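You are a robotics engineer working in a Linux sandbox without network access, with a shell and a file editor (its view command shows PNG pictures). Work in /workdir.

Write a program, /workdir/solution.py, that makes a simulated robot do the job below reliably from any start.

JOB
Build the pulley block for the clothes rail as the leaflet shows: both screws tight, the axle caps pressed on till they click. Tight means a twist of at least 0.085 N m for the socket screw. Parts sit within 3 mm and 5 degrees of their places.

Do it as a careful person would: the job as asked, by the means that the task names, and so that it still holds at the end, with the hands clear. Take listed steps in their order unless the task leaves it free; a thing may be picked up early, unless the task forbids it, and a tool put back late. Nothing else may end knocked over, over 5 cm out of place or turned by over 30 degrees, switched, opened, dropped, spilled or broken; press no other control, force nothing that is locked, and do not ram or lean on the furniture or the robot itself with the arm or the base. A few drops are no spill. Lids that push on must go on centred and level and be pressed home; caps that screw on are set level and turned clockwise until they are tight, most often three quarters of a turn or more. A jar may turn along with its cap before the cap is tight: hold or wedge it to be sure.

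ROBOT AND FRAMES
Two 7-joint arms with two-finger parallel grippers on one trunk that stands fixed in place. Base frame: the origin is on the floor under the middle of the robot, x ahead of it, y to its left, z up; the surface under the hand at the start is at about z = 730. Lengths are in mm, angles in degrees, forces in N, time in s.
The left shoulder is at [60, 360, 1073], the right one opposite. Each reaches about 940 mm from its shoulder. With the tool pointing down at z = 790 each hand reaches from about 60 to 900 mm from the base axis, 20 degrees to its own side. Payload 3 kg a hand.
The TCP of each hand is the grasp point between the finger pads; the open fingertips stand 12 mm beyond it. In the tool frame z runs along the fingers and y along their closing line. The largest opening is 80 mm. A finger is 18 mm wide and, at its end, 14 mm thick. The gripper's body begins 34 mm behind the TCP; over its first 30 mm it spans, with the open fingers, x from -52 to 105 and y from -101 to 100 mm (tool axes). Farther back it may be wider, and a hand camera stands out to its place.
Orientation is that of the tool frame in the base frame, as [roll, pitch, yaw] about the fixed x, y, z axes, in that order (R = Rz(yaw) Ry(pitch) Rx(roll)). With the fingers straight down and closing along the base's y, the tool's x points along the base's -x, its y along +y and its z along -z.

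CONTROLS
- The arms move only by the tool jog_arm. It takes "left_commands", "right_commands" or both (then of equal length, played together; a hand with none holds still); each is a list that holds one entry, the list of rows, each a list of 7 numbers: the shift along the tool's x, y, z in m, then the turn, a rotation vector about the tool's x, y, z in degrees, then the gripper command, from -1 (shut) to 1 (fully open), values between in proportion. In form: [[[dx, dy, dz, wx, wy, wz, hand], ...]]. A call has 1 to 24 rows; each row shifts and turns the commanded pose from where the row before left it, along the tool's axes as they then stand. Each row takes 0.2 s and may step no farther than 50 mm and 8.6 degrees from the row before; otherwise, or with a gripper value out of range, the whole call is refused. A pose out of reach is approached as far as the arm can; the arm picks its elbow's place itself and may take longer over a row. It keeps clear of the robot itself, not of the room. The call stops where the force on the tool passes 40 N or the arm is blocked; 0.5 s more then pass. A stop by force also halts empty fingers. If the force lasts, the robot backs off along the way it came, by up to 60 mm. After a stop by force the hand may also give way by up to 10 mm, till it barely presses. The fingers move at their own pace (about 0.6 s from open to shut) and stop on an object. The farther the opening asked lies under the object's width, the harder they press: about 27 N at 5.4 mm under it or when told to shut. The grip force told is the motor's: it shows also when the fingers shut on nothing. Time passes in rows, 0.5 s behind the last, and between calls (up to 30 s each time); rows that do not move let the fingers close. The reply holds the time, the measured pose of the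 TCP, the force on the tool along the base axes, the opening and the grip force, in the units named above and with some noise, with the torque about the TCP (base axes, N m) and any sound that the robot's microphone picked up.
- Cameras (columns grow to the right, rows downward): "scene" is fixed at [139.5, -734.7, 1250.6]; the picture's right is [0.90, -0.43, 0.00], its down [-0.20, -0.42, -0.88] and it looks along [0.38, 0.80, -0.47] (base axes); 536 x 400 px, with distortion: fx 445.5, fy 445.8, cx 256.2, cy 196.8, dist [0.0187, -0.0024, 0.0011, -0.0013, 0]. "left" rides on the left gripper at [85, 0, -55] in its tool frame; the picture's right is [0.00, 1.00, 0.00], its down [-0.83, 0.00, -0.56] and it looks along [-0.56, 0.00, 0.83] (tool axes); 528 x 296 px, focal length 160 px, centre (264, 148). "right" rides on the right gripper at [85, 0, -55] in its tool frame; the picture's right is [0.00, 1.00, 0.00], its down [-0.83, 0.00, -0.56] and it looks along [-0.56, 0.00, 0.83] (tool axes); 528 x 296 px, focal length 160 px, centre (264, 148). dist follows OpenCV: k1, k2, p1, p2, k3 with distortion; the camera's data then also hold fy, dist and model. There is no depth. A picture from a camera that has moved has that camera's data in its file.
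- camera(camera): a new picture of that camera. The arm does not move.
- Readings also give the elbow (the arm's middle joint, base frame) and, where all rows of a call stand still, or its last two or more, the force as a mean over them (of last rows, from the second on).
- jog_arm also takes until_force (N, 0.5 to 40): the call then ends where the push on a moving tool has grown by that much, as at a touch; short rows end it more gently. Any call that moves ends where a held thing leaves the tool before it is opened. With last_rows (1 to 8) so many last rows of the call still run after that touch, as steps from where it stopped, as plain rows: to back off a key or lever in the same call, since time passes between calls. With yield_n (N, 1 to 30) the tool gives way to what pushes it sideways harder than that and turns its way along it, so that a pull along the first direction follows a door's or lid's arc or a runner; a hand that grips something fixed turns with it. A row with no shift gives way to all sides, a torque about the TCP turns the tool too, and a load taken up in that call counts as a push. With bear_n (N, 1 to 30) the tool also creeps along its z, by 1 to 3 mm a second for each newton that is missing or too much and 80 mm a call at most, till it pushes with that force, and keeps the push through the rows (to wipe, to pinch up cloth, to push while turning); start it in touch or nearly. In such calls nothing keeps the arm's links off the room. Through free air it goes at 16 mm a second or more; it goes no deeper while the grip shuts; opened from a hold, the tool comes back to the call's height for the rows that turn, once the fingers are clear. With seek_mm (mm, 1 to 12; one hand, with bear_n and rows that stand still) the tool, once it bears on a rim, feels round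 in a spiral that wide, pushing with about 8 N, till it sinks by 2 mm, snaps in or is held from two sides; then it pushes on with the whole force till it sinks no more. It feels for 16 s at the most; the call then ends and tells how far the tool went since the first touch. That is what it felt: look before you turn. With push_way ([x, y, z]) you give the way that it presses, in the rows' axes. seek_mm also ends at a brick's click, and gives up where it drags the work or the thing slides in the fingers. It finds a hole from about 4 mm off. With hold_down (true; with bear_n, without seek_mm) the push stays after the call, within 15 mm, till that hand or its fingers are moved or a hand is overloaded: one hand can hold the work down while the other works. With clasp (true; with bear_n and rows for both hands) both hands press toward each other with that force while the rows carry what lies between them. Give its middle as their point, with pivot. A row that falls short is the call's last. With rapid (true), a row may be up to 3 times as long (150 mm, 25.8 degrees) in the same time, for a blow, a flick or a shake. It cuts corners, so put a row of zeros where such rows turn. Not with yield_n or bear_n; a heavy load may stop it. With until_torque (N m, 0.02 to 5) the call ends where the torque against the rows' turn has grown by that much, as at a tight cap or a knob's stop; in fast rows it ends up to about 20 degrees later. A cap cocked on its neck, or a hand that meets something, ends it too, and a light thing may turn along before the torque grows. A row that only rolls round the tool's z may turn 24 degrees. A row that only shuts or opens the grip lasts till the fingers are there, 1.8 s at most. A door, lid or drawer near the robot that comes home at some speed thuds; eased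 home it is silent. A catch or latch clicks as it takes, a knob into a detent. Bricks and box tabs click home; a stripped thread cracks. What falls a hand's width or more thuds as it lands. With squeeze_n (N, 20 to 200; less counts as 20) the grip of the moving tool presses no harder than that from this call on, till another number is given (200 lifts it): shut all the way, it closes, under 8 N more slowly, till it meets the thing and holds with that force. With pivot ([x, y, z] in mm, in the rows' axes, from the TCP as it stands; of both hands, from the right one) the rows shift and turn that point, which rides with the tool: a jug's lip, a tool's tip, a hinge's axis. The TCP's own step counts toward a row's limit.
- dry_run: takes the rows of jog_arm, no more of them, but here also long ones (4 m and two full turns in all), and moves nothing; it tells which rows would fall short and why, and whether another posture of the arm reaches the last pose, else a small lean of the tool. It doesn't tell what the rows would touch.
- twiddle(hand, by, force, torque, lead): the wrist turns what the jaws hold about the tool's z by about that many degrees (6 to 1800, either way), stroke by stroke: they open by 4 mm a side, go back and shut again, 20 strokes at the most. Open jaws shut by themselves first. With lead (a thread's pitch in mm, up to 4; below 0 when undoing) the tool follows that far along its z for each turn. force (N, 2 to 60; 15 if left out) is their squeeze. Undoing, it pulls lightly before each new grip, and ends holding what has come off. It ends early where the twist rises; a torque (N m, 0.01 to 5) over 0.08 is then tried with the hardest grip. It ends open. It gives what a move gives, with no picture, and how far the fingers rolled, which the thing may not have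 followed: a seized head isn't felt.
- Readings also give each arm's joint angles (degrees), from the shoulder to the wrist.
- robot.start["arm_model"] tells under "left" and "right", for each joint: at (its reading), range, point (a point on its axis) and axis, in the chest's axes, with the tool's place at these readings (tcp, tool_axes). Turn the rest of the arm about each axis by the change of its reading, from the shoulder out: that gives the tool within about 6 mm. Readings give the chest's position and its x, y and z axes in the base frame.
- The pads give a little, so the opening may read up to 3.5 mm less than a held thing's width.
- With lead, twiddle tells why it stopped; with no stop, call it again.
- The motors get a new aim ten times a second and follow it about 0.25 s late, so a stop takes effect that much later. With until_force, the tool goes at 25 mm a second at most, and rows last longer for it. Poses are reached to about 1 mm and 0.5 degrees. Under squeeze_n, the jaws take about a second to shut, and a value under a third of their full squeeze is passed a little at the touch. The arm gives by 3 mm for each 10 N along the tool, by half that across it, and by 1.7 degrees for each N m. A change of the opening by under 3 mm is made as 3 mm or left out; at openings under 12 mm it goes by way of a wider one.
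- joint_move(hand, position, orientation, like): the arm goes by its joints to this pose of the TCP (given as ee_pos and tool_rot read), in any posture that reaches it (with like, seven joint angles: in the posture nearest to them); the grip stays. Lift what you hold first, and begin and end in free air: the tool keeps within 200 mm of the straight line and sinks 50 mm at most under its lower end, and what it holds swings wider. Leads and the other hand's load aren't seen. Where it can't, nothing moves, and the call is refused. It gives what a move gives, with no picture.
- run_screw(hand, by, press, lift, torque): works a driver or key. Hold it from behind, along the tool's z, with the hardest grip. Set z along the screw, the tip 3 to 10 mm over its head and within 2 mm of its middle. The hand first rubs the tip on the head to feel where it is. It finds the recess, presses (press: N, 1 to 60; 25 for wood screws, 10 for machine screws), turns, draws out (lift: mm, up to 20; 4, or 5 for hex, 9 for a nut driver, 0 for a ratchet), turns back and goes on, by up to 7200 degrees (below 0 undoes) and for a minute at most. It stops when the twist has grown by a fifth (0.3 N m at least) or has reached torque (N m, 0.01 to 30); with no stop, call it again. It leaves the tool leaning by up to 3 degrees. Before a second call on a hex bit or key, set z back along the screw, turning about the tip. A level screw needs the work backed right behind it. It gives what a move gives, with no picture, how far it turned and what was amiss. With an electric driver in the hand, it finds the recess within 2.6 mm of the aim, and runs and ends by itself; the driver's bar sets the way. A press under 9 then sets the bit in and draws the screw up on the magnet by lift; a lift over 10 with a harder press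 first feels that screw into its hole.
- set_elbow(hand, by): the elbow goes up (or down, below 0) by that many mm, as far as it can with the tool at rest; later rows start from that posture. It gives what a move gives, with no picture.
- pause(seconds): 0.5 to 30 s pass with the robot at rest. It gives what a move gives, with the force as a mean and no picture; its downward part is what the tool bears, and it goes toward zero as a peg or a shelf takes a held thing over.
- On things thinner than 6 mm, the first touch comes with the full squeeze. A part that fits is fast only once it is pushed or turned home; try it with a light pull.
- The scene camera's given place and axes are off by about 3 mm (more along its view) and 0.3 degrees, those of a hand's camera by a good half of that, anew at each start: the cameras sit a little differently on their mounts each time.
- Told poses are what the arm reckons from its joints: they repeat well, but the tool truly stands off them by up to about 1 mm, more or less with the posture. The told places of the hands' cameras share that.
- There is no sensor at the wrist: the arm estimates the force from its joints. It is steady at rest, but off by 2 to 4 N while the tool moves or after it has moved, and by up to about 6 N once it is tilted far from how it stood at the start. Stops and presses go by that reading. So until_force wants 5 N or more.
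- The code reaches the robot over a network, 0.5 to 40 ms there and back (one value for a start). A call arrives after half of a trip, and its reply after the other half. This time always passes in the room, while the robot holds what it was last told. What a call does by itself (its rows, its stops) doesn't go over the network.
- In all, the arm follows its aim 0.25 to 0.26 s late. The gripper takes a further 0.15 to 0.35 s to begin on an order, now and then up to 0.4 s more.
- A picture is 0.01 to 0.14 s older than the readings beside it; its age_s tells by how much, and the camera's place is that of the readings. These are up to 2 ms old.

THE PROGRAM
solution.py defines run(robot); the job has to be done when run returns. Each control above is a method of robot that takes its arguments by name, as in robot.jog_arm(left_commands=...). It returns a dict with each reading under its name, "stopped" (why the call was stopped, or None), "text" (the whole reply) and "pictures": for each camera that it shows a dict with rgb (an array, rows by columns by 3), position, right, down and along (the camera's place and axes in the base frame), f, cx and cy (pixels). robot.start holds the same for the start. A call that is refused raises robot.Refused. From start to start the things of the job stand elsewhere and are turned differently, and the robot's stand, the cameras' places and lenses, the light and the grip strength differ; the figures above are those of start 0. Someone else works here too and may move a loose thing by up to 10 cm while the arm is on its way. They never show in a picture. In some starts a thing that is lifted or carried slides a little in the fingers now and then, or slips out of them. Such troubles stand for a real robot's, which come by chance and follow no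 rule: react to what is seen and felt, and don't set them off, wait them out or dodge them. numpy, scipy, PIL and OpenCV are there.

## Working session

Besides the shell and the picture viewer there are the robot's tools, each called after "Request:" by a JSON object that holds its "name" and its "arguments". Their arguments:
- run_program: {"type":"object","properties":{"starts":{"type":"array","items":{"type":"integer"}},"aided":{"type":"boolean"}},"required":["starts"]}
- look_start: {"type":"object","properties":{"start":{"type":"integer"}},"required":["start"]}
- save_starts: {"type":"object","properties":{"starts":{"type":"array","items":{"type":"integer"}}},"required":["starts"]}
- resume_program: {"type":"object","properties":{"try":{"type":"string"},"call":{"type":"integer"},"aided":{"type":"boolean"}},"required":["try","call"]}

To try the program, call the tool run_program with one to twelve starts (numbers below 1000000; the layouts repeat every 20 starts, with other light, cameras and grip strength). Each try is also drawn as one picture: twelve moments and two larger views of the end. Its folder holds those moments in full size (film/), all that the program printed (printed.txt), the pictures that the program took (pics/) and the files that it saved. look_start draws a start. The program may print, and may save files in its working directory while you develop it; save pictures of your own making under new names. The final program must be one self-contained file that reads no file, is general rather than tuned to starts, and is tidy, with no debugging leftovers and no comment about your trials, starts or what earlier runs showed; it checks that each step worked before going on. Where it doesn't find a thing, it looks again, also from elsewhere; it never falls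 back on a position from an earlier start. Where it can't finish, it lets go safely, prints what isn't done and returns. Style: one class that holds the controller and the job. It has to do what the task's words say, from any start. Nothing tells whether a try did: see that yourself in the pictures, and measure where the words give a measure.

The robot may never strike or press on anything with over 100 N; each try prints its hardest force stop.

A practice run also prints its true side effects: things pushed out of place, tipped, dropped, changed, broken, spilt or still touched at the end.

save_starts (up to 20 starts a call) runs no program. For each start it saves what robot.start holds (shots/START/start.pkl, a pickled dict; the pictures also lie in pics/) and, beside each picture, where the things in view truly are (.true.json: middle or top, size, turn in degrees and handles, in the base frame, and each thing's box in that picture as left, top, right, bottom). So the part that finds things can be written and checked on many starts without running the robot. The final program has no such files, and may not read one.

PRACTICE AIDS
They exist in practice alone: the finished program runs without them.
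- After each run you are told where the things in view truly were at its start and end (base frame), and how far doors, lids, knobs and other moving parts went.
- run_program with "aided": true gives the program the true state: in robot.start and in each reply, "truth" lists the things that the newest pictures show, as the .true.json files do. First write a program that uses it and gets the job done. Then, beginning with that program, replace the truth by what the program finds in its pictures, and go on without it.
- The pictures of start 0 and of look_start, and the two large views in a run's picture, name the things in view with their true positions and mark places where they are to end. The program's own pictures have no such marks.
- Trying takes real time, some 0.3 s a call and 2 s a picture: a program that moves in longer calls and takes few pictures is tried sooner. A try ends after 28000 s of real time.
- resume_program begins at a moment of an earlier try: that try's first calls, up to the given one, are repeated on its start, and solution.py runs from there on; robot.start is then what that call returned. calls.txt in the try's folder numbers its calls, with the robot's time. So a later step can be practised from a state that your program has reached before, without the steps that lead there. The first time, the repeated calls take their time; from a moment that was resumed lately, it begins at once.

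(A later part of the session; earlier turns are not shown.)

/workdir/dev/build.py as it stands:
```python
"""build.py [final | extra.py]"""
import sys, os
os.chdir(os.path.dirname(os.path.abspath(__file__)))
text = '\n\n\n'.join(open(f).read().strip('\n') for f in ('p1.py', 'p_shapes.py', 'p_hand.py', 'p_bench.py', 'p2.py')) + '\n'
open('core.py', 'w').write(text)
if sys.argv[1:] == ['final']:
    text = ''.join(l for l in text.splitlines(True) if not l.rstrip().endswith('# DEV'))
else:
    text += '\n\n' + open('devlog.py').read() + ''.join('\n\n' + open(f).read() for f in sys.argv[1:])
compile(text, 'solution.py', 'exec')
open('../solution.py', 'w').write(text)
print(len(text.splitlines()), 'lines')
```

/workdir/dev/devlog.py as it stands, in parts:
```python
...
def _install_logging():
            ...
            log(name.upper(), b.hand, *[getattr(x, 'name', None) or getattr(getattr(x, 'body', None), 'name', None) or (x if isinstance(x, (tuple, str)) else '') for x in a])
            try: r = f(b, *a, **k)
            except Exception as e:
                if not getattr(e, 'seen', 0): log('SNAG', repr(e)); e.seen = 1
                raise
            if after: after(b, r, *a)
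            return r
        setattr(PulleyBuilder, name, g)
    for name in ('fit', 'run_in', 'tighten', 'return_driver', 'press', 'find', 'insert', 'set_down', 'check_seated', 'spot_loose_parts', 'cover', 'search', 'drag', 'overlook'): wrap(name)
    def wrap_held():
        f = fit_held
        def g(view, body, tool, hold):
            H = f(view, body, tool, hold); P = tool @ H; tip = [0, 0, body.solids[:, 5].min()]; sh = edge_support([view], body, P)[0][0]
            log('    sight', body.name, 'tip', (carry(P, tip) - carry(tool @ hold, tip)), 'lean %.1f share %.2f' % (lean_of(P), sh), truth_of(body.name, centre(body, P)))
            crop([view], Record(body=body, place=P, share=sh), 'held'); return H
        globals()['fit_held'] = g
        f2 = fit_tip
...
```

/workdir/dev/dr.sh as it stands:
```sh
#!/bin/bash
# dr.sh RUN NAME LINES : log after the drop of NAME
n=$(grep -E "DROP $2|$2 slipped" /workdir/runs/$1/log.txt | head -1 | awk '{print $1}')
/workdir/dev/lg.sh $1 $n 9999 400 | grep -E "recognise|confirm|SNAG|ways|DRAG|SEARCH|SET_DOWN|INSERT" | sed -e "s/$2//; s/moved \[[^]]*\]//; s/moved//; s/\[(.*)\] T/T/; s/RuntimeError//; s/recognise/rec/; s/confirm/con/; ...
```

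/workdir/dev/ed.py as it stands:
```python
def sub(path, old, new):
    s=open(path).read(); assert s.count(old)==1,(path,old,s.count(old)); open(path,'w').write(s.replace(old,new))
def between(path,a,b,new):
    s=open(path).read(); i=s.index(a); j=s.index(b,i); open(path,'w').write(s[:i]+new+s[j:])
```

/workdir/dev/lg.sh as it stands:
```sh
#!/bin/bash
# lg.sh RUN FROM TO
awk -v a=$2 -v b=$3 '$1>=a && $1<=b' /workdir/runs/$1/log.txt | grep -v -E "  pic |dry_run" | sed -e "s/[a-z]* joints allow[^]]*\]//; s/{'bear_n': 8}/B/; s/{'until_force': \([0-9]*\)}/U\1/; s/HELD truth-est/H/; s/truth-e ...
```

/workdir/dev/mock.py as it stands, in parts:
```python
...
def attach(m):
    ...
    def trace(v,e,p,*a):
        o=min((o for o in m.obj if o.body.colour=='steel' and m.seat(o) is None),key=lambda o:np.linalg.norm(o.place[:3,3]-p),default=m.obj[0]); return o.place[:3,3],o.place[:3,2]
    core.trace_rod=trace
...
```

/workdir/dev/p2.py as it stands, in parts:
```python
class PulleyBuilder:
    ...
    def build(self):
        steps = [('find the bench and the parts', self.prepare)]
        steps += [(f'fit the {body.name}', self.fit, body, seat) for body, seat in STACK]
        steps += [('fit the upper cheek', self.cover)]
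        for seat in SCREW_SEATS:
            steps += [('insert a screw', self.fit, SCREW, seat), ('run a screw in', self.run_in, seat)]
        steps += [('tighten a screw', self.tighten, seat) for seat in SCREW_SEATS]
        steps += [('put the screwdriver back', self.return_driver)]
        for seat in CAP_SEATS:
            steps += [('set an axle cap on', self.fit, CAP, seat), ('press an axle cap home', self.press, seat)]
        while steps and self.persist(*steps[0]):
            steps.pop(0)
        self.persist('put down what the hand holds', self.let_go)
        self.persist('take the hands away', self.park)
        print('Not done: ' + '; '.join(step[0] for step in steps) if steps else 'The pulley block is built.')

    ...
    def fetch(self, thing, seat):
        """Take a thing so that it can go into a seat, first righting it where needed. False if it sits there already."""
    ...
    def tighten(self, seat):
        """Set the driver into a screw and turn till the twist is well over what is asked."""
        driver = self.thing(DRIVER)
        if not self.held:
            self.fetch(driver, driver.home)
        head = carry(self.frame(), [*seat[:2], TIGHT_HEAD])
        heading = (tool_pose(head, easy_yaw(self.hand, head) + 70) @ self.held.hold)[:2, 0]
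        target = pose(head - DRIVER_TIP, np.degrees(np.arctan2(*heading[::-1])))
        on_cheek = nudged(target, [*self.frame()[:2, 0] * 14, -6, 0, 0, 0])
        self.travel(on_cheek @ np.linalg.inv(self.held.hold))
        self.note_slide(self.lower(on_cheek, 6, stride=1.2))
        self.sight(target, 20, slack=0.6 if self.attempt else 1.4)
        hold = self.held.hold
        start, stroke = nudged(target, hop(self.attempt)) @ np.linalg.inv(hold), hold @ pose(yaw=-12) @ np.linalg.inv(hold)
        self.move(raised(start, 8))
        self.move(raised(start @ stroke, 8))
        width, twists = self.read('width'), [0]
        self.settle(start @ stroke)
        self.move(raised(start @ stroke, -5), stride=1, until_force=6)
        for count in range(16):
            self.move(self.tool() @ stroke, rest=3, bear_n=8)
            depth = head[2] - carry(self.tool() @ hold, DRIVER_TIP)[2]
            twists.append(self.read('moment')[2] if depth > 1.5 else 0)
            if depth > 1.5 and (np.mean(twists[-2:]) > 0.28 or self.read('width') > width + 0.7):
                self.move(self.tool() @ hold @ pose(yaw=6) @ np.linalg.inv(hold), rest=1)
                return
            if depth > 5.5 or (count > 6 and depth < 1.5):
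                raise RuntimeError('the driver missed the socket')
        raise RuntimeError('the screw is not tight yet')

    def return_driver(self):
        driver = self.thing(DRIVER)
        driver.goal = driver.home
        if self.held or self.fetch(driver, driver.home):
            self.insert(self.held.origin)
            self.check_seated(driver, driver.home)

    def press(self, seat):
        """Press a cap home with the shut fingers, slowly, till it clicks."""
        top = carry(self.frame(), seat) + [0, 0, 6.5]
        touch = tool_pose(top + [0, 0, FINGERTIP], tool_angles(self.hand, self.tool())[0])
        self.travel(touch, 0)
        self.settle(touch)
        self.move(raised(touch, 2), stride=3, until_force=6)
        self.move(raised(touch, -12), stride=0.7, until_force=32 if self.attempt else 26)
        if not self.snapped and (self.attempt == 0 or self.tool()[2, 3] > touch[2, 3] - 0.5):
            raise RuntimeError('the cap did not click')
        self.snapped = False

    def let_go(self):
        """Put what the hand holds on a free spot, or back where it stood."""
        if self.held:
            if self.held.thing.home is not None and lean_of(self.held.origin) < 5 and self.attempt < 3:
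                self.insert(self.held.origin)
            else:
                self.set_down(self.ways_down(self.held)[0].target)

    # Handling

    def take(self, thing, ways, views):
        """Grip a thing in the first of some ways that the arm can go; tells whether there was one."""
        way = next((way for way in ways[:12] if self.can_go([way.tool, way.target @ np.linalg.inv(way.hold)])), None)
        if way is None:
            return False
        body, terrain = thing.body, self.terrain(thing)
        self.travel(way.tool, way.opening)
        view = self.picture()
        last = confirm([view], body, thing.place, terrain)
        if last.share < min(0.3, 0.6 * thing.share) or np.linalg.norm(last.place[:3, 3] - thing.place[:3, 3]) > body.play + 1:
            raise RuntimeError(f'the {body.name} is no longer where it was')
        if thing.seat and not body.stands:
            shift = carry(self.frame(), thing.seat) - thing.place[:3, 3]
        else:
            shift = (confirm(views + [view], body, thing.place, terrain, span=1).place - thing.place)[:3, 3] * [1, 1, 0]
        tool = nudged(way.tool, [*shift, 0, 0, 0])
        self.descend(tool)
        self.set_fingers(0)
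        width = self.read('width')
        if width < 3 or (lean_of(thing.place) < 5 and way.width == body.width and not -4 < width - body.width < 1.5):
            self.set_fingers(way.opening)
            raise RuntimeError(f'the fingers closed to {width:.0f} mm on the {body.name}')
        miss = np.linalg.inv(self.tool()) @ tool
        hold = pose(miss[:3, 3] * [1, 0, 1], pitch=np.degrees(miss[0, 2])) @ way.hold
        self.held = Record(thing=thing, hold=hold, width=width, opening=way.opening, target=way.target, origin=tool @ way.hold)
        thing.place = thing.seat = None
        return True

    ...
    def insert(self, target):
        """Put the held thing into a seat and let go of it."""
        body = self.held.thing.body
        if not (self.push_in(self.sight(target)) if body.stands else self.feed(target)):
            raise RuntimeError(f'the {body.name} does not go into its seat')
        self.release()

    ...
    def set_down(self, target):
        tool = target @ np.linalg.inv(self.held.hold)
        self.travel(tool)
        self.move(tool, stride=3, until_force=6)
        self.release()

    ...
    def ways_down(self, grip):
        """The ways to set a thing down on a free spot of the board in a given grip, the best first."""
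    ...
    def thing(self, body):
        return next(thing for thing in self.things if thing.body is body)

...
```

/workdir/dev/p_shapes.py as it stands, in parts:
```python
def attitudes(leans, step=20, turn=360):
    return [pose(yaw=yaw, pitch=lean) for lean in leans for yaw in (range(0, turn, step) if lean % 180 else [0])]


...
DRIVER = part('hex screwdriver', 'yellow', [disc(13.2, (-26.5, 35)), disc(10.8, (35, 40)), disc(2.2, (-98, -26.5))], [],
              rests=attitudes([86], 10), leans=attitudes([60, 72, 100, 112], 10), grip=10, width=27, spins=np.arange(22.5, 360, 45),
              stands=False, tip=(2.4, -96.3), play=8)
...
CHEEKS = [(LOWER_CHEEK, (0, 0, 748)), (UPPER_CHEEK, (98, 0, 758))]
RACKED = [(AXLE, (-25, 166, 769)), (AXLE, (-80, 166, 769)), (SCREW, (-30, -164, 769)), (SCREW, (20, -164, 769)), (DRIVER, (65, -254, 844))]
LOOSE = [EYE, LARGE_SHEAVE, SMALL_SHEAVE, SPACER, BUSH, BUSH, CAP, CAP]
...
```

```bash
cd /workdir/dev; sed -i 's/return o.place\[:3,3\],o.place\[:3,2\]$/return Record(middle=o.place[:3,3],axis=o.place[:3,2],votes=3)/' mock.py; ./lg.sh 021_start135 394 420 190; echo; ./lg.sh 021_start141 469 516 190 | head -32;  echo; ./lg.sh 021_start143 460 476 190
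```

```text
 394 682.2 confirm 1 hex screwdriver [382.4 -170.7 755. ] moved [-3.8 1.5 0.1] lean 86 share 0.45 merit 2.7 T [4.6 -1.3 0. ] tilt 90 yaw -113
 394 682.2 confirm 3 hex screwdriver [387. -171.1 755.1] moved [0.4 -0.1 0.2] lean 86 share 0.46 merit 5.3 T [0. -0.9 -0.1] tilt 90 yaw -113
 395 684.9 r 10 U7 [342.8 -152.9 766.5] [-10.1 -29.6 -17.6] F [-3.2, 0.3, 3.2] w 41.7 stops so far: 1, the hardest at 40 N
 396 686.4 r 2 [342.8 -152.6 766.5] [-10.2 -29.7 -17.2] F [-3.4, 0.3, 2.8] w 26.7 stops so far: 1, the hardest at 40 N
 396 686.4 ways 178 ('cost 66', ([-10. , -29.7, -17.3]), ([60., 55., 0.]), 'lean 0')
 396 686.4 INSERT right 
 396 686.4 SIGHT right 
 397 687.4 r 2 [342.3 -152.6 801.4] [-10.3 -29.6 -17.2] F [-2.1, -0.4, -0.1] w 26.7 H [0.6 -1.9 0.3] tilt 90 yaw -111 stops so far: 1, the hardest at 40 N
 398 692.3 r 22 [543. -296.8 928.7] [60. 55.3 -0.3] F [-1.5, 0.6, -0.2] w 26.7 H [1.2 -1.5 -1.2] tilt 4 yaw -113 stops so far: 1, the hardest at 40 N
 399 692.3 host [0. 0. 0.]
 400 693.1 r 1 [543.3 -297.1 916.6] [60. 55.1 -0.3] F [-1.6, 0.5, 0.5] w 26.7 H [0.8 -1.4 -1.1] tilt 4 yaw -113 stops so far: 1, the hardest at 40 N
 401 693.8 r 1 [543.5 -296.4 916.9] [60. 55. -0.2] F [-1.7, -0.2, -0.4] w 26.7 H [0.6 -1.2 -0.4] tilt 4 yaw -113 stops so far: 1, the hardest at 40 N
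 402 694.6 r 1 [542.9 -297.3 916.5] [60. 54.9 -0.2] F [-1.2, 0.0, -0.7] w 26.7 H [1.2 -1.4 -1. ] tilt 4 yaw -113 stops so far: 1, the hardest at 40 N
 403 697.5 r 24 U6 [543.1 -297.9 908.2] [60. 54.9 -0.2] F [-1.3, -0.2, 0.8] w 26.7 H [1. -0.8 -0.7] tilt 4 yaw -113 stops so far: 1, the hardest at 40 N | STOP
 404 698.2 r 1 [543.3 -297.9 909.9] [60. 54.9 -0.2] F [-1.5, -0.1, -0.5] w 26.7 H [0.8 -0.8 -0.4] tilt 4 yaw -113 stops so far: 1, the hardest at 40 N
 405 698.9 r 1 [542.6 -298.7 910.9] [60. 54.9 -0.2] F [-1.3, 0.3, -0.9] w 26.7 H [1.5 -1. -0.4] tilt 4 yaw -113 stops so far: 1, the hardest at 40 N
 406 700.6 r 24 U6 [542. -298.5 908.1] [60. 55. -0.2] F [-1.1, -0.3, 0.8] w 26.7 H [1.1 -1.1 -0.6] tilt 4 yaw -113 stops so far: 1, the hardest at 40 N | STOP
 407 701.3 r 1 [542. -298.5 909.9] [60. 54.9 -0.2] F [-1.2, -0.7, -0.5] w 26.7 H [1.1 -1.2 -0.4] tilt 4 yaw -113 stops so far: 1, the hardest at 40 N
 408 702.0 r 1 [543.7 -298.2 910.3] [60.3 55.3 0.6] F [-1.3, 0.0, -0.4] w 26.7 H [0.9 -1.4 -0.8] tilt 4 yaw -113 stops so far: 1, the hardest at 40 N
 409 703.6 r 24 U6 [544.4 -298.5 908.1] [60.2 55.2 0.5] F [-1.4, 0.5, 0.7] w 26.7 H [1.1 -1.1 -0.6] tilt 4 yaw -113 stops so far: 1, the hardest at 40 N | STOP
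 410 704.4 r 1 [544.1 -298.3 910.2] [60.2 55.2 0.5] F [-1.1, -0.6, -0.8] w 26.7 H [1.4 -1.3 -0.7] tilt 4 yaw -113 stops so far: 1, the hardest at 40 N
 411 705.1 r 1 [543.6 -297.3 910.1] [59.4 55.2 -0.5] F [-1.1, -0.8, -0.2] w 26.7 H [1.5 -1.1 -0.6] tilt 4 yaw -113 stops so far: 1, the hardest at 40 N
 412 706.8 r 24 U6 [543.2 -296.9 908. ] [59.5 55.2 -0.4] F [-1.6, -0.3, 1.4] w 26.7 H [1. -1.5 -0.5] tilt 4 yaw -113 stops so far: 1, the hardest at 40 N | STOP
 412 706.8 SIGHT right 
 413 707.5 r 1 [543.5 -297.5 927.6] [59.6 55.1 -0.3] F [-0.3, 0.1, -0.5] w 26.7 H [0.7 -1. -0.1] tilt 4 yaw -113 stops so far: 1, the hardest at 40 N
 414 708.6 r 3 [542.8 -298.1 927.6] [60. 55.2 -0.4] F [-0.4, -0.2, -0.2] w 26.7 H [1.3 -1.3 -1.1] tilt 4 yaw -112 stops so far: 1, the hardest at 40 N
 415 708.6 host [0. 0. 0.]
 416 709.4 r 1 [542.8 -297.7 916.9] [60.8 55.2 0.5] F [-0.4, 0.5, 0.7] w 26.7 H [1.7 -0.9 -0.4] tilt 4 yaw -112 stops so far: 1, the hardest at 40 N
 417 710.1 r 1 [542.8 -298. 916.8] [60.7 55.2 0.5] F [-0.6, 0.5, 0.6] w 26.7 H [1.7 -1.6 -0.3] tilt 4 yaw -112 stops so far: 1, the hardest at 40 N
 418 710.9 r 1 [542.8 -298. 916.8] [60.7 55.2 0.5] F [-0.6, 0.5, 0.6] w 26.7 H [0.7 -0.6 -0.3] tilt 4 yaw -112 stops so far: 1, the hardest at 40 N
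 419 713.8 r 24 U6 [543.5 -298.2 907.9] [60.7 55.2 0.5] F [0.1, -0.5, 1.9] w 26.7 H [1. -1.4 -0.4] tilt 4 yaw -112 stops so far: 1, the hardest at 40 N | STOP
 420 714.5 r 1 [543.4 -298.3 910. ] [60.8 55.2 0.6] F [0.0, 0.3, 0.1] w 26.7 H [1.1 -1.3 -0.5] tilt 4 yaw -112 stops so far: 1, the hardest at 40 N

 469 810.1 confirm 1 hex screwdriver [469.3 -90.4 794.1] moved [-1.5 5.7 0.2] lean 86 share 0.56 merit 5.4 T [-1.3 3.4 2.9] tilt 90 yaw 12
 469 810.1 confirm 3 hex screwdriver [470.4 -95.7 794.9] moved [-0.3 0.4 1. ] lean 86 share 0.46 merit 5.6 T [-2.4 8.7 2.1] tilt 90 yaw 12
 470 812.6 r 9 U7 [464.7 -64.1 804.5] [101.1 51. 0.2] F [-0.7, -0.7, -1.4] w 41.6 
 471 813.9 r 2 [464.7 -64.1 804.5] [101.1 50.9 0.2] F [-0.3, -0.9, -1.5] w 25.4 
 471 813.9 ways 19 ('cost 46', ([101.1, 51. , 0. ]), ([89.9, -35. , -0. ]), 'lean 0')
 471 813.9 INSERT right 
 471 813.9 SIGHT right 
 472 814.7 r 1 [464.4 -64.8 820.8] [101.1 51. 0.3] F [0.1, 0.0, -2.4] w 25.4 H [-1.4 9.4 2.7] tilt 90 yaw 12 
 473 818.6 r 17 [539.9 -262.8 911.8] [90.1 -34.9 -0.2] F [-1.8, -0.4, -1.7] w 25.4 H [0. -2.4 9. ] tilt 4 yaw -67 
 474 818.6 tip hex screwdriver [-2.8 -2.2] 0.66 slack inf lean 1.4 T [-0.8 -2.4 9. ] tilt 4 yaw -67
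 474 818.6 host [0. 0. 0.]
 475 819.5 r 1 [540.2 -263.7 901.2] [89.3 -35.1 1.3] F [-2.3, -1.0, -1.1] w 25.4 H [-0.4 -2.6 9.6] tilt 4 yaw -67 
 476 820.2 r 1 [540.2 -263.7 901.3] [89.3 -35. 1.3] F [-2.1, -0.3, -1.4] w 25.4 H [-0.4 -2.5 9.5] tilt 4 yaw -67 
 477 825.5 r 24 U7 [539.8 -264. 882.4] [89.3 -35. 1.3] F [-1.1, 0.1, -0.6] w 25.4 H [0. -2.2 9.4] tilt 4 yaw -67 STOP
 478 826.3 r 1 [539.8 -263.9 882.4] [89.3 -35. 1.3] F [-1.1, 0.3, -0.7] w 25.4 H [0. -2.3 9.4] tilt 4 yaw -67 
 479 827.8 r 24 U7 [540. -264.1 882.4] [89.3 -35. 1.3] F [-1.3, 0.4, -0.3] w 25.4 H [-0.2 -2.1 9.4] tilt 4 yaw -67 STOP
 480 828.5 r 1 [539.8 -264. 884.5] [89.3 -35. 1.3] F [-1.2, 0.6, -2.1] w 25.4 H [0. -2.2 9.3] tilt 4 yaw -67 
 481 830.5 r 24 U7 [539.9 -264. 882.3] [89.3 -35.1 1.3] F [-1.8, 0.4, -1.2] w 25.4 H [-0.1 -2.3 9.5] tilt 4 yaw -67 STOP
 482 831.2 r 1 [539.7 -264. 884.3] [89.3 -35. 1.3] F [-1.3, 0.5, -2.1] w 25.4 H [0.1 -2.2 9.5] tilt 4 yaw -67 
 483 831.9 r 1 [540.7 -263.6 884.3] [89.3 -35. 1.3] F [-1.9, 0.4, -1.7] w 25.4 H [0.1 -2.6 9.5] tilt 4 yaw -67 
 484 833.8 r 24 U7 [540.6 -263.7 882.4] [89.4 -35.2 1.2] F [-1.8, 1.3, -1.8] w 25.4 H [0.2 -2.7 9.4] tilt 4 yaw -67 STOP
 485 834.6 r 1 [540.7 -263.8 884.5] [89.3 -35.2 1.2] F [-2.3, 0.9, -3.0] w 25.4 H [0.1 -2.6 9.3] tilt 4 yaw -67 
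 486 835.3 r 1 [539.2 -263.4 884.5] [88.5 -34.9 1.8] F [-2.1, 0.3, -2.8] w 25.4 H [-0.2 -2.8 9.3] tilt 4 yaw -68 
 487 837.2 r 24 U7 [539.6 -263.2 882.2] [88.5 -34.9 1.7] F [-2.0, 0.5, -2.1] w 25.4 H [-0.7 -3. 9.6] tilt 4 yaw -68 STOP
 488 838.0 r 1 [539.6 -263.4 883.9] [88.5 -34.9 1.8] F [-1.3, 0.8, -3.4] w 25.4 H [-0.6 -2.8 9.9] tilt 4 yaw -68 
 489 838.7 r 1 [539.9 -265.1 884.4] [89.3 -35.2 1.2] F [-1.1, 0.9, -3.3] w 25.4 H [-0.1 -2.3 9.4] tilt 4 yaw -67 
 490 840.5 r 24 U7 [539.3 -265.1 882.2] [89.3 -35.1 1.2] F [-1.3, 1.0, -2.4] w 25.4 H [-0.5 -2.2 9.6] tilt 4 yaw -67 STOP
 491 841.2 r 1 [539.3 -265.3 884. ] [89.3 -35.1 1.2] F [-1.5, 0.6, -3.3] w 25.4 H [-0.5 -2. 9.8] tilt 4 yaw -67 
 492 842.0 r 1 [541. -262.7 884.4] [89.3 -35.2 1.2] F [-1.6, 0.2, -2.5] w 25.4 H [-0.2 -2.7 9.4] tilt 4 yaw -67 
 493 843.7 r 24 U7 [541.1 -262.4 882. ] [89.3 -35.2 1.2] F [-1.9, -0.1, -1.0] w 25.4 H [-0.3 -3. 9.8] tilt 4 yaw -67 STOP
 494 844.4 r 1 [541. -262.3 884.5] [89.3 -35.1 1.2] F [-1.7, 0.2, -2.4] w 25.4 H [-0.2 -3. 9.3] tilt 4 yaw -67 
 495 845.2 r 1 [538.3 -264.1 884.2] [89. -34.9 1.8] F [-1.0, -0.3, -1.9] w 25.4 H [-0.3 -2.1 9.6] tilt 4 yaw -67 

 460 799.9 confirm 1 hex screwdriver [333.5 -54.3 756. ] moved [5.6 0.2 0.4] lean 86 share 0.48 merit 3.3 T [-3.5 -1.7 -1. ] tilt 90 yaw 92
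 460 799.9 confirm 3 hex screwdriver [328. -54.4 756. ] moved [0. 0.1 0.3] lean 86 share 0.48 merit 5.8 T [2. -1.6 -1. ] tilt 90 yaw 92
 461 802.6 r 10 U7 [374.9 -55. 767.9] [186.8 -15.2 -15.8] F [1.8, 0.2, 1.5] w 40.8 
 462 804.0 r 2 [374.9 -55. 767.8] [186.7 -15.5 -15.3] F [1.6, -1.1, 0.6] w 26.4 
 462 804.0 ways 11 ('cost 71', ([186.9, -15.3, -15.5]), ([74.9, 70. , -0. ]), 'lean 0')
 462 804.0 INSERT right 
 462 804.0 SIGHT right 
 463 805.0 r 2 [374.7 -55.2 802. ] [186.7 -15.4 -15.3] F [0.2, -0.5, -1.5] w 26.4 H [2.2 -1.6 -0.8] tilt 90 yaw 93 
 464 810.3 r 24 [538.8 -191.2 927.1] [77.1 68.5 -0.8] F [1.6, 0.4, -0.3] w 26.4 H [-0. -1. 0.7] tilt 6 yaw -95 
 465 811.5 r 3 [543. -194.2 926.8] [74.8 69.8 -0.3] F [0.9, -0.5, -0.8] w 26.4 H [-0.4 -1.1 0.8] tilt 5 yaw -98 
 466 811.5 host [0. 0. 0.]
 467 812.3 r 1 [542.3 -194.6 915.7] [74.9 69.8 -0.2] F [1.4, 0.0, -0.5] w 26.4 H [0.3 -0.7 0.9] tilt 5 yaw -98 
 468 813.0 r 1 [542.6 -193.8 915.7] [74.8 69.8 -0.3] F [0.8, 0.2, -0.9] w 26.4 H [-0. -1.5 0.9] tilt 5 yaw -98 
 469 813.8 r 1 [542.5 -194.3 915.6] [74.8 69.8 -0.3] F [0.4, -0.2, -0.2] w 26.4 H [0.1 -1. 1. ] tilt 5 yaw -98 
 470 817.1 r 24 U6 [542.6 -194.7 906. ] [74.8 69.9 -0.3] F [2.6, -0.3, 1.5] w 26.4 H [-0. -0.5 0.6] tilt 5 yaw -98 STOP
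 471 817.8 r 1 [542.5 -194.6 908.3] [74.8 69.8 -0.3] F [2.0, 1.4, -1.0] w 26.4 H [0.1 -0.7 0.3] tilt 5 yaw -97 
 472 818.5 r 1 [542.1 -195.5 908.1] [74.8 69.8 -0.3] F [1.2, 0.8, -0.3] w 26.4 H [-0.5 -0.8 0.5] tilt 5 yaw -97 
 473 820.3 r 24 U6 [542.1 -195.4 906.1] [74.5 70. -0.3] F [2.3, -1.0, 0.9] w 26.4 H [-0.4 -0.8 0.5] tilt 5 yaw -98 STOP
 474 821.0 r 1 [542.2 -195.3 908. ] [74.5 69.9 -0.3] F [3.1, -0.6, -0.3] w 26.4 H [-0.6 -1. 0.6] tilt 5 yaw -98 
 475 821.8 r 1 [543.5 -195. 909. ] [75.8 69.8 1.1] F [2.5, -0.3, -0.9] w 26.4 H [-0.5 -0.4 0.6] tilt 5 yaw -98 
 476 823.6 r 24 U6 [543.5 -195.2 906.1] [75.8 69.9 1.1] F [2.7, -0.9, 0.8] w 26.4 H [-0.5 -0.2 0.5] tilt 5 yaw -98 STOP
```

```bash
cd /workdir/dev; grep -h -E "recognise . hex" ../runs/0{19,21}*/log.txt | awk '{for(i=1;i<=NF;i++){if($i=="share")s=$(i+1); if($i=="tilt")t=$(i+1)}; if(s>0.42)print t}' | sort -n | uniq -c | tr '\n' ' '; echo; for r in 132 133 134 135 136 137 138 139 140 141 142 143; do echo $r $(tail -1 ../runs/021_start$r/printed.txt | cut -c1-200); done;  ./dr.sh 021_start132 "hex screwdriver" 10; for s in 134 136; do echo == $s; ./dr.sh 021_start$s "socket screw" 22; done
```

```text
     40 90       1 105       3 111 
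132 axle:ok(85 s, 1) screw:FAIL(332 s, 3) driver:FAIL(331 s, 5)
133 axle:ok(162 s, 1) screw:ok(282 s, 2) driver:ok(163 s, 1)
134 axle:ok(74 s, 1) screw:FAIL(332 s, 3) driver:ok(212 s, 1)
135
136 axle:ok(176 s, 2) screw:ok(149 s, 1) driver:ok(179 s, 1)
137 axle:ok(80 s, 1) screw:FAIL(186 s, 5) driver:FAIL(13 s, 5)
138 axle:FAIL(331 s, 1) screw:FAIL(185 s, 5) driver:FAIL(98 s, 5)
139 axle:ok(108 s, 1) screw:ok(113 s, 1) driver:FAIL(174 s, 5)
140 axle:ok(185 s, 1) screw:ok(160 s, 1) driver:ok(205 s, 1)
141 axle:ok(46 s, 1) screw:FAIL(330 s, 2) driver:ok(213 s, 3)
142 axle:FAIL(152 s, 5) part:FAIL(13 s, 5) part:FAIL(13 s, 5) cover:FAIL(13 s, 5) driver:FAIL(9 s, 5)
143 axle:ok(48 s, 1) screw:FAIL(331 s, 2) driver:ok(209 s, 2) return:FAIL(330 s, 2)
423 SEARCH right 
438 SEARCH left 
460 SNAG ('the is not to be found')
464 SEARCH right 
479 SEARCH left 
501 SNAG ('the is not to be found')
505 SEARCH right 
520 SEARCH left 
542 SNAG ('the is not to be found')
546 SEARCH right 
== 134
242 SNAG ('DRILL the slipped')
246 con 2 [471.7 -70.4 772.4] 0.27 -0.3 T [7.3 17.4 15.6] tilt 86 yaw -30
246 rec 2 [474.9 -54. 791.5] lean 101 0.40 1.6 T [4.1 1. -3.5] tilt 86 yaw -30
258 con 2 [475.5 -70.8 772.4] 0.28 -0.3 T [3.5 17.8 15.6] tilt 86 yaw -30
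258 rec 2 [479. -53.9 787.5] lean 87 0.54 4.4 T [0. 0.9 0.5] tilt 86 yaw -30
258 ways 0 []
258 ways 0 []
258 DRAG right 
266 rec 2 [502. -68. 782.4] lean 87 0.49 3.5 T [-13. 9. 5.6] tilt 87 yaw -9
278 con 2 [474.6 -69.7 772.5] 0.24 -0.8 T [14.4 10.7 15.5] tilt 87 yaw -9
278 rec 2 [488.9 -60.3 787.5] lean 87 0.52 4.1 T [0.1 1.3 0.5] tilt 87 yaw -9
278 ways 0 []
278 ways 0 []
278 DRAG right 
286 rec 2 [504.9 -69.8 746.2] lean 87 0.43 1.9 T [5.1 -10.2 -0.2] tilt 87 yaw -6
298 rec 2 [509.7 -81.4 746. ] lean 87 0.37 1.1 T [0.3 1.4 0. ] tilt 87 yaw -6
298 ways 0 []
298 ways 0 []
298 DRAG right 
302 SNAG ('the fingertips missed the ')
307 rec 2 [508.5 -82.1 745.9] lean 87 0.48 2.9 T [1.5 2.1 0.1] tilt 87 yaw -6
320 rec 2 [510. -81.8 746. ] lean 87 0.47 2.7 T [0. 1.8 0. ] tilt 87 yaw -6
== 136
289 SNAG ('DRILL the slipped')
293 rec 2 [487.8 -13.4 783.3] lean 64 0.37 0.9 T [2.2 -19.6 4.7] tilt 87 yaw -11
306 rec 2 [491. -32. 787.9] lean 87 0.58 5.1 T [-1. -1. 0.1] tilt 87 yaw -11
309 con 1 [490.6 -32.1 787.8] lean 87 0.65 4.3 T [-0.6 -0.9 0.2] tilt 87 yaw -11
309 con 3 [490.8 -32. 787.7] lean 87 0.61 6.8 T [-0.8 -1. 0.3] tilt 87 yaw -11
311 ways 17 ('cost 76', ([80.4, 47. , -0. ]), ([15., -40., -0.]), 'lean 0')
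311 INSERT right 
324 con 2 [497.2 -213.6 768.9] 0.67 5.6 T [-1.2 -0.4 0.1] tilt 0 yaw -89
327 con 1 [497.5 -213.2 768.9] 0.59 3.1 T [-1.5 -0.8 0.1] tilt 0 yaw -89
330 ways 760 ('cost 4', ([75., -0., 0.]), ([75., -0., 0.]), 'lean 0')
330 INSERT right 
377 con 1 [476. 22.2 772.4] 0.58 2.6 T [-1. -1.2 -0.4] tilt 0 yaw -88
382 con 2 hex screwdriver [541.4 -304. 815.2] 0.57 5.9 T [-1.4 -1. -0.2] tilt 0 yaw -90
385 con 1 hex screwdriver [540.9 -304.2 815.3] 0.57 4.5 T [-0.9 -0.8 -0.3] tilt 0 yaw -90
388 ways 760 ('cost 1', ([67.5, -0. , 0. ]), ([67.5, -0. , 0. ]), 'lean 0')
395 rec 2 hex screwdriver [384.3 -149.9 754.5] lean 86 0.58 6.0 T [-1.3 0.9 0.5] tilt 90 yaw 31
399 rec 2 hex screwdriver [384.9 -149. 755.3] lean 86 0.57 7.4 T [-1.9 0. -0.3] tilt 90 yaw 31
403 con 1 hex screwdriver [381.9 -146.1 755.6] lean 86 0.52 4.3 T [1.1 -2.9 -0.6] tilt 90 yaw 31
403 con 3 hex screwdriver [384.8 -149.1 755.3] lean 86 0.51 7.3 T [-1.8 0.1 -0.3] tilt 90 yaw 31
405 ways 119 ('cost 57', ([-58.5, -16. , 0. ]), ([-60., 70., -0.]), 'lean 0')
405 INSERT right 
501 con 2 hex screwdriver [543.9 -306.6 814.8] 0.52 4.6 T [-2.9 0.6 0.2] tilt 2 yaw 55
```

```bash
cd /workdir/dev; for s in 132 139; do echo == $s; n=$(grep -E "DROP hex" ../runs/021_start$s/log.txt | awk '{print $1}'); ./lg.sh 021_start$s $((n-4)) $((n+12)) 200 | cut -d' ' -f2,4- | head -14; done; ls ../runs/021_start132 ../runs/021_start132/film | tr '\n' ' '
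```

```text
== 132
413 r 5 [590.3 -303.9 905.8] [67.7 0.2 -0.1] F [1.3, 1.0, 0.1] w 40.0 
414 confirm 1 hex screwdriver [590.1 -304. 815.1] moved [-0.2 0.2 -0. ] share 0.50 merit 3.4 T [-0.1 -1. -0.1] tilt 0 yaw -90
415 r 12 U7 [590.1 -303.9 859.2] [67.7 0.2 -0.1] F [0.6, 0.8, -0.4] w 40.0 
416 r 2 [590. -303.9 859.1] [67.2 0.2 -0.1] F [0.6, 1.4, 0.4] w 25.4 
416 ways 760 ('cost 1', ([67.5, -0. , 0. ]), ([67.5, -0. , 0. ]), 'lean 0')
417 r 2 [589.7 -303.9 913.1] [67.2 0.2 -0. ] F [1.3, 0.6, -1.6] w 25.4 H [-0.8 -1.3 0. ] tilt 0 yaw -90 
417 DROP hex screwdriver 2 15
418 r 5 [564.8 -231.7 907.6] [96.4 -0. 0. ] F [2.6, -1.2, -0.8] w 41.6 
419 r 1 [564.8 -231.7 907.5] [96.3 -0.1 -0. ] F [2.7, -1.2, -0.9] w 41.6 
419 FIND right hex screwdriver
420 r 5 [565. -196.5 839.5] [89.3 -0. 0.1] F [0.9, 0.3, 0.8] w 41.6 
422 r 12 [599.1 -223. 840.3] [14.2 -0. 0.1] F [0.2, 0.5, 0.0] w 41.6 
423 recognise 2 hex screwdriver [573.7 -248.7 758.2] moved lean 68 share 0.08 merit -5.4 [(60, -5.6), (73, -5.7), (86, -5.9)] T [171.3 59.7 -15.2] tilt 90 yaw 0
423 recognise 2 hex screwdriver [700.4 -157.2 870.7] moved lean 86 share 0.00 merit -0.0 [(86, -0.0), (86, -0.0), (86, -0.0)] T [44.6 -31.8 -127.7] tilt 90 yaw 0
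== 139
336 r 5 [540.1 -203.5 906. ] [67.3 -0.1 -0.3] F [-0.4, 0.6, 0.8] w 40.9 
337 confirm 1 hex screwdriver [540.6 -204. 815. ] moved [-0.2 -0.1 0. ] share 0.50 merit 3.5 T [-0.6 -1. -0. ] tilt 0 yaw -90
338 r 12 U7 [540.3 -202.8 859.1] [67.2 -0.1 -0.3] F [1.1, 0.5, 1.4] w 40.9 
339 r 2 [540.4 -203.6 859.1] [67.2 0.2 -0. ] F [0.3, 0.8, 1.2] w 25.5 
339 ways 760 ('cost 0', ([67.4, -0. , 0. ]), ([67.4, -0. , 0. ]), 'lean 0')
340 r 2 [541. -204.2 913.8] [67.2 0.2 0.1] F [0.7, -0.7, -1.4] w 25.5 H [0.2 -0.6 -0.7] tilt 0 yaw -90 
340 DROP hex screwdriver 10 17
341 r 13 [484.2 -40.5 918.8] [143. -0.2 0.2] F [0.1, 0.2, 1.5] w 41.5 
342 r 1 [483.9 -40.2 918.8] [142.9 -0.3 0.1] F [0.4, 0.8, 1.9] w 41.5 
342 FIND right hex screwdriver
343 r 5 [456. -18.4 839.7] [142.3 -0. -0.1] F [-0.4, 0.5, 1.5] w 41.5 
345 r 12 [498.1 -8. 840.3] [67. -0.3 -0.2] F [0.2, 1.5, 0.8] w 41.5 
346 recognise 2 hex screwdriver [494.6 -5.4 795.7] moved lean 68 share 0.22 merit -2.2 [(58, -2.3), (73, -3.0), (72, -3.0)] T [38.4 -31.6 -40.7] tilt 90 yaw 6
346 recognise 2 hex screwdriver [533.2 -38.7 754.5] moved lean 86 share 0.47 merit 4.8 [(86, 4.7), (86, 3.8), (86, 3.8)] T [-0.2 1.7 0.5] tilt 90 yaw 6
../runs/021_start132: calls.txt crops0.jpg crops1.jpg crops2.jpg film film.png log.txt pics pics.pkl printed.txt solution.py  ../runs/021_start132/film: 00_0s.png 01_36s.png 02_76s.png 03_119s.png 04_177s.png 05_252s.png 06_315s.png 07_441s.png 08_623s.png 09_811s.png 10_901s.png 11_1028s.png 
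```

```bash
cd /workdir/dev; for s in 132 137 138 141 143; do echo == $s; ./dr.sh 021_start$s "socket screw" 400 | awk '/ways 0/{next} {print}' | grep -v -E "axle|hex" | head -13; done
```

```text
== 132
238 SNAG ('DRILL the slipped')
242 rec 2 [512.2 -144.5 764.3] lean 40 0.33 0.5 T [-15.2 -23.5 -18.3] tilt 86 yaw -166
255 rec 2 [499. -167.2 746. ] lean 87 0.37 1.3 T [-2. -0.8 0. ] tilt 86 yaw -166
255 DRAG right 
277 rec 2 [477. -160.3 746.1] lean 87 0.31 0.3 T [-1. 0.3 -0.1] tilt 87 yaw 140
277 rec 2 [319.5 -48.1 758.1] lean 53 0.45 1.4 T [156.5 -111.9 -12.1] tilt 87 yaw 140
277 rec 2 [634.7 102.9 755.4] lean 71 0.51 1.2 T [-109.7 -81.9 11.6] tilt 0 yaw 96
281 SEARCH right 
296 rec 2 [509.8 -122.5 776.4] lean 103 0.47 1.4 T [-33.8 -37.5 -30.4] tilt 87 yaw 140
296 rec 2 [520.8 -124.1 781.3] lean 105 0.35 0.5 T [-44.8 -35.9 -35.3] tilt 87 yaw 140
296 rec 2 [516.1 56.9 762.4] lean 41 0.52 2.2 T [8.9 -35.9 4.6] tilt 0 yaw 96
296 rec 2 [549.7 -113.6 760. ] lean 121 0.42 0.5 T [-73.7 -46.4 -14. ] tilt 87 yaw 140
296 rec 2 [503.4 25.4 762.5] lean 87 0.54 2.3 T [21.6 -4.4 4.5] tilt 0 yaw 96
== 137
213 SNAG ('DRILL the slipped')
230 rec 2 [488.8 -35.3 788.1] lean 87 0.34 0.6 T [-1.8 2.3 -0.1] tilt 86 yaw -30
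233 con 1 [485.2 -35.2 788.1] lean 87 0.40 1.4 T [1.8 2.2 -0.1] tilt 86 yaw -30
233 con 3 [489. -35.6 788.1] lean 87 0.35 1.1 T [-2. 2.6 -0.1] tilt 86 yaw -30
235 ways 6 ('cost 11', ([68.8, -18. , 0. ]), ([-9.2, -15. , -0. ]), 'lean 90')
235 SET_DOWN right 
244 rec 2 [383.9 -133.1 746.2] lean 87 0.35 0.9 T [-6.9 2.1 -0.2] tilt 86 yaw -115
257 rec 2 [378.1 -128.1 746. ] lean 87 0.32 0.3 T [-1.1 -2.9 -0. ] tilt 86 yaw -115
257 SEARCH right 
272 rec 2 [474.9 -125.2 780.6] lean 108 0.34 0.4 T [-29.9 -89.8 -11.6] tilt 0 yaw -90
272 rec 2 [472.6 -126.2 780.3] lean 108 0.38 0.9 T [-27.6 -88.8 -11.3] tilt 0 yaw -90
272 rec 2 [505.4 -90. 752.1] lean 87 0.55 2.2 T [-128.4 -41. -6.1] tilt 86 yaw -115
272 rec 2 [469.4 54.3 757.1] lean 52 0.54 2.2 T [-92.4 -185.3 -11.1] tilt 86 yaw -115
== 138
434 SNAG ('DRILL the slipped')
438 rec 2 [572.9 -62.3 749.2] lean 70 0.57 4.4 T [-0.9 1.3 0.8] tilt 76 yaw -44
451 rec 2 [573.5 -62.9 746.2] lean 87 0.49 3.3 T [-1.5 1.9 3.8] tilt 76 yaw -44
451 DRAG right 
455 SNAG ('the fingertips missed the ')
460 rec 2 [576.7 -58. 749.3] lean 74 0.52 3.6 T [-4.7 -4. 0.7] tilt 76 yaw -42
473 rec 2 [576. -58.6 750.7] lean 78 0.44 2.2 T [-4. -3.4 -0.7] tilt 76 yaw -42
473 DRAG right 
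473 SNAG ('the hand finds no room at the ')
477 rec 2 [582.5 -48.1 765. ] 0.42 2.2 T [-10.5 -13.9 -15. ] tilt 76 yaw -42
490 rec 2 [572.4 -63.4 750.4] lean 87 0.48 3.3 T [-0.4 1.4 -0.4] tilt 76 yaw -42
490 DRAG right 
493 SNAG ('the fingertips missed the ')
== 141
212 SNAG ('DRILL the slipped')
216 con 2 [473.2 -70.2 772.5] 0.23 -0.9 T [6.8 -54.8 -26.5] tilt 86 yaw -1
228 rec 2 [480.8 -125.9 745.9] lean 87 0.45 2.7 T [-0.8 0.9 0.1] tilt 86 yaw -1
228 DRAG right 
250 rec 2 [493.8 -124. 746.3] lean 87 0.37 1.3 T [-0.8 -5. -0.3] tilt 86 yaw 170
250 DRAG right 
259 rec 2 [517.5 -130.3 763.1] lean 130 0.37 1.2 T [-14.5 1.3 -17.1] tilt 87 yaw -21
273 rec 2 [504.7 -130.6 746.1] lean 87 0.46 2.7 T [-1.7 1.6 -0.1] tilt 87 yaw -21
273 DRAG right 
295 rec 2 [514.8 -132.7 746. ] lean 87 0.53 4.0 T [-0.8 1.7 0. ] tilt 87 yaw 148
295 DRAG right 
295 SNAG ('the hand finds no room at the ')
299 rec 2 [506.4 -134.3 747.7] lean 99 0.51 3.3 T [7.6 3.3 -1.7] tilt 87 yaw 148
== 143
246 SNAG ('DRILL the slipped')
250 con 2 [478. -13.9 772.5] 0.18 -1.5 T [20. -60.1 -26.5] tilt 86 yaw -75
250 rec 2 [478.8 -38.6 787.7] lean 87 0.32 0.4 T [19.2 -35.4 -41.7] tilt 86 yaw -75
264 rec 2 [497.6 -73.2 746.4] lean 87 0.42 2.2 T [0.4 -0.8 -0.4] tilt 86 yaw -75
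264 DRAG right 
273 rec 2 [499.4 -71.6 746.5] lean 87 0.43 2.4 T [-0.4 -1.4 -0.5] tilt 86 yaw 135
286 rec 2 [499.4 -71.6 746.3] lean 87 0.41 2.1 T [-0.4 -1.4 -0.3] tilt 86 yaw 135
286 DRAG right 
295 rec 2 [513. -75.5 746.3] lean 87 0.45 2.7 T [-3. -1.5 -0.3] tilt 86 yaw 156
309 rec 2 [510.2 -75.8 746.1] lean 87 0.43 2.4 T [-0.2 -1.2 -0.1] tilt 86 yaw 156
309 DRAG right 
331 rec 2 [525.4 -79.9 746.3] lean 87 0.37 1.3 T [-2.4 -2.1 -0.3] tilt 87 yaw -13
334 con 1 [521.4 -79.8 746.2] lean 87 0.39 1.0 T [1.6 -2.2 -0.2] tilt 87 yaw -13
```

```bash
cd /workdir/dev; cat > e2.py <<'E'
from ed import *
sub('p_shapes.py', "rests=attitudes([86], 10), leans=attitudes([60, 72, 100, 112], 10)", "rests=attitudes([90], 10), leans=attitudes([60, 74, 103, 114], 10)")
sub('p2.py', """        if not self.held:
            self.fetch(driver, driver.home)
        head""", """        if not (self.held and self.held.racked and self.attempt % 4 < 3):
            self.let_go()
            self.fetch(driver, driver.home)
        head""")
between('p2.py', "    def return_driver(self):", "    def press(self", "")
sub('p2.py', "self.return_driver)]", "self.fit, DRIVER, DRIVER_HOME)]")
sub('p_shapes.py', "(DRIVER, (65, -254, 844))]", "(DRIVER, DRIVER_HOME)]")
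sub('p_shapes.py', "RACKED = [", "DRIVER_HOME = (65, -254, 844)\nRACKED = [")
between('p2.py', "    def let_go(self):", "    # Handling", '''    def let_go(self):
        """Put what the hand holds back into its rack or, where that has failed, on a free spot."""
        if self.held and self.held.racked:
            self.held.racked = False
            self.insert(self.held.origin)
        elif self.held:
            self.set_down(self.ways_down(self.held)[0].target)

''')
sub('p2.py', "opening=way.opening, target=way.target, origin=tool @ way.hold)", "opening=way.opening, target=way.target, origin=tool @ way.hold,\n                           racked=thing.seat is not None and thing.seat == thing.home)")
sub('devlog.py', "'return_driver', ", "")
E
python3 e2.py; python3 build.py; cat t_plan.py | head -40
```

```text
1456 lines
from rp import *
import re,sys,ast
def layouts():
    out={}
    for l in open('../layouts.txt'):
        if l.startswith('---'): k=int(l.split()[1]); out[k]=[]
        elif l.strip():
            m=re.match(r'\s*([a-z ]+) (\[.*?\]) (\[.*?\]) (\S+) (\S+)',l); out[k].append((m[1],np.array(ast.literal_eval(m[2])),float(m[4]),float(m[5])))
    return out
class R:
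    Refused=ValueError
    start={h+k:v for h in SIDES for k,v in (('_ee_pos',[400,300*SIDES[h],1000]),('_tool_rot',[180,0,180]),('_width',80))}
def world(L):
    b=PulleyBuilder(R()); b.attempt=0; c=[t for t in L if t[0]=='lower cheek'][0][1]; F=pose((c[0],c[1]-2,0)); b.frames={h:F for h in SIDES}; b.furnish(F)
    for n,c,yaw,tilt in L:
        th=next((t for t in b.things if t.body.name==n and t.place is None),None)
        if th:
            c=c.copy()
            if n=='hanging eye': c[:2]+=16.25*np.array([np.cos(np.radians(yaw)),np.sin(np.radians(yaw))])
            h=-th.body.solids[:,5].min()
            if tilt==0: c[2]=min((730+h,742+h),key=lambda z:abs(z-c[2]))
            th.place=pose(c,yaw+90,tilt if tilt in(90,180) else 0); th.near=c; th.tilt=tilt
    return b
if __name__=='__main__':
  for k,L in layouts().items():
    b=world(L); out=[]; t0=time.time()
    for body,seat in STACK+[(SCREW,s) for s in SCREW_SEATS]+[(CAP,s) for s in CAP_SEATS]+[(DRIVER,RACKED[-1][1])]:
        th=next(t for t in b.things if t.body is body and not t.fitted)
        b.hand=min(SIDES,key=lambda h:reach_to(h,th.near))
        w=b.ways_into(th,seat,0) if lean_of(th.place)<5 else []; tag=''
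        if not w: w=b.ways_aside(th); tag='ASIDE lean %.0f'%lean_of(w[0].target) if w else ''
        if not w: out.append(body.name+' NONE')
        elif w[0].cost>8 or tag: out.append('%s %s %s c%.0f %s>%s'%(body.name,b.hand[0],tag,w[0].cost,tool_angles(b.hand,w[0].tool).round()[:2],tool_angles(b.hand,w[0].target@np.linalg.inv(w[0].hold)).round()[:2]))
        th.place=b.frame()@pose(seat); th.fitted=True
    print(k,'%.0fs'%(time.time()-t0),'; '.join(out),flush=True)
```

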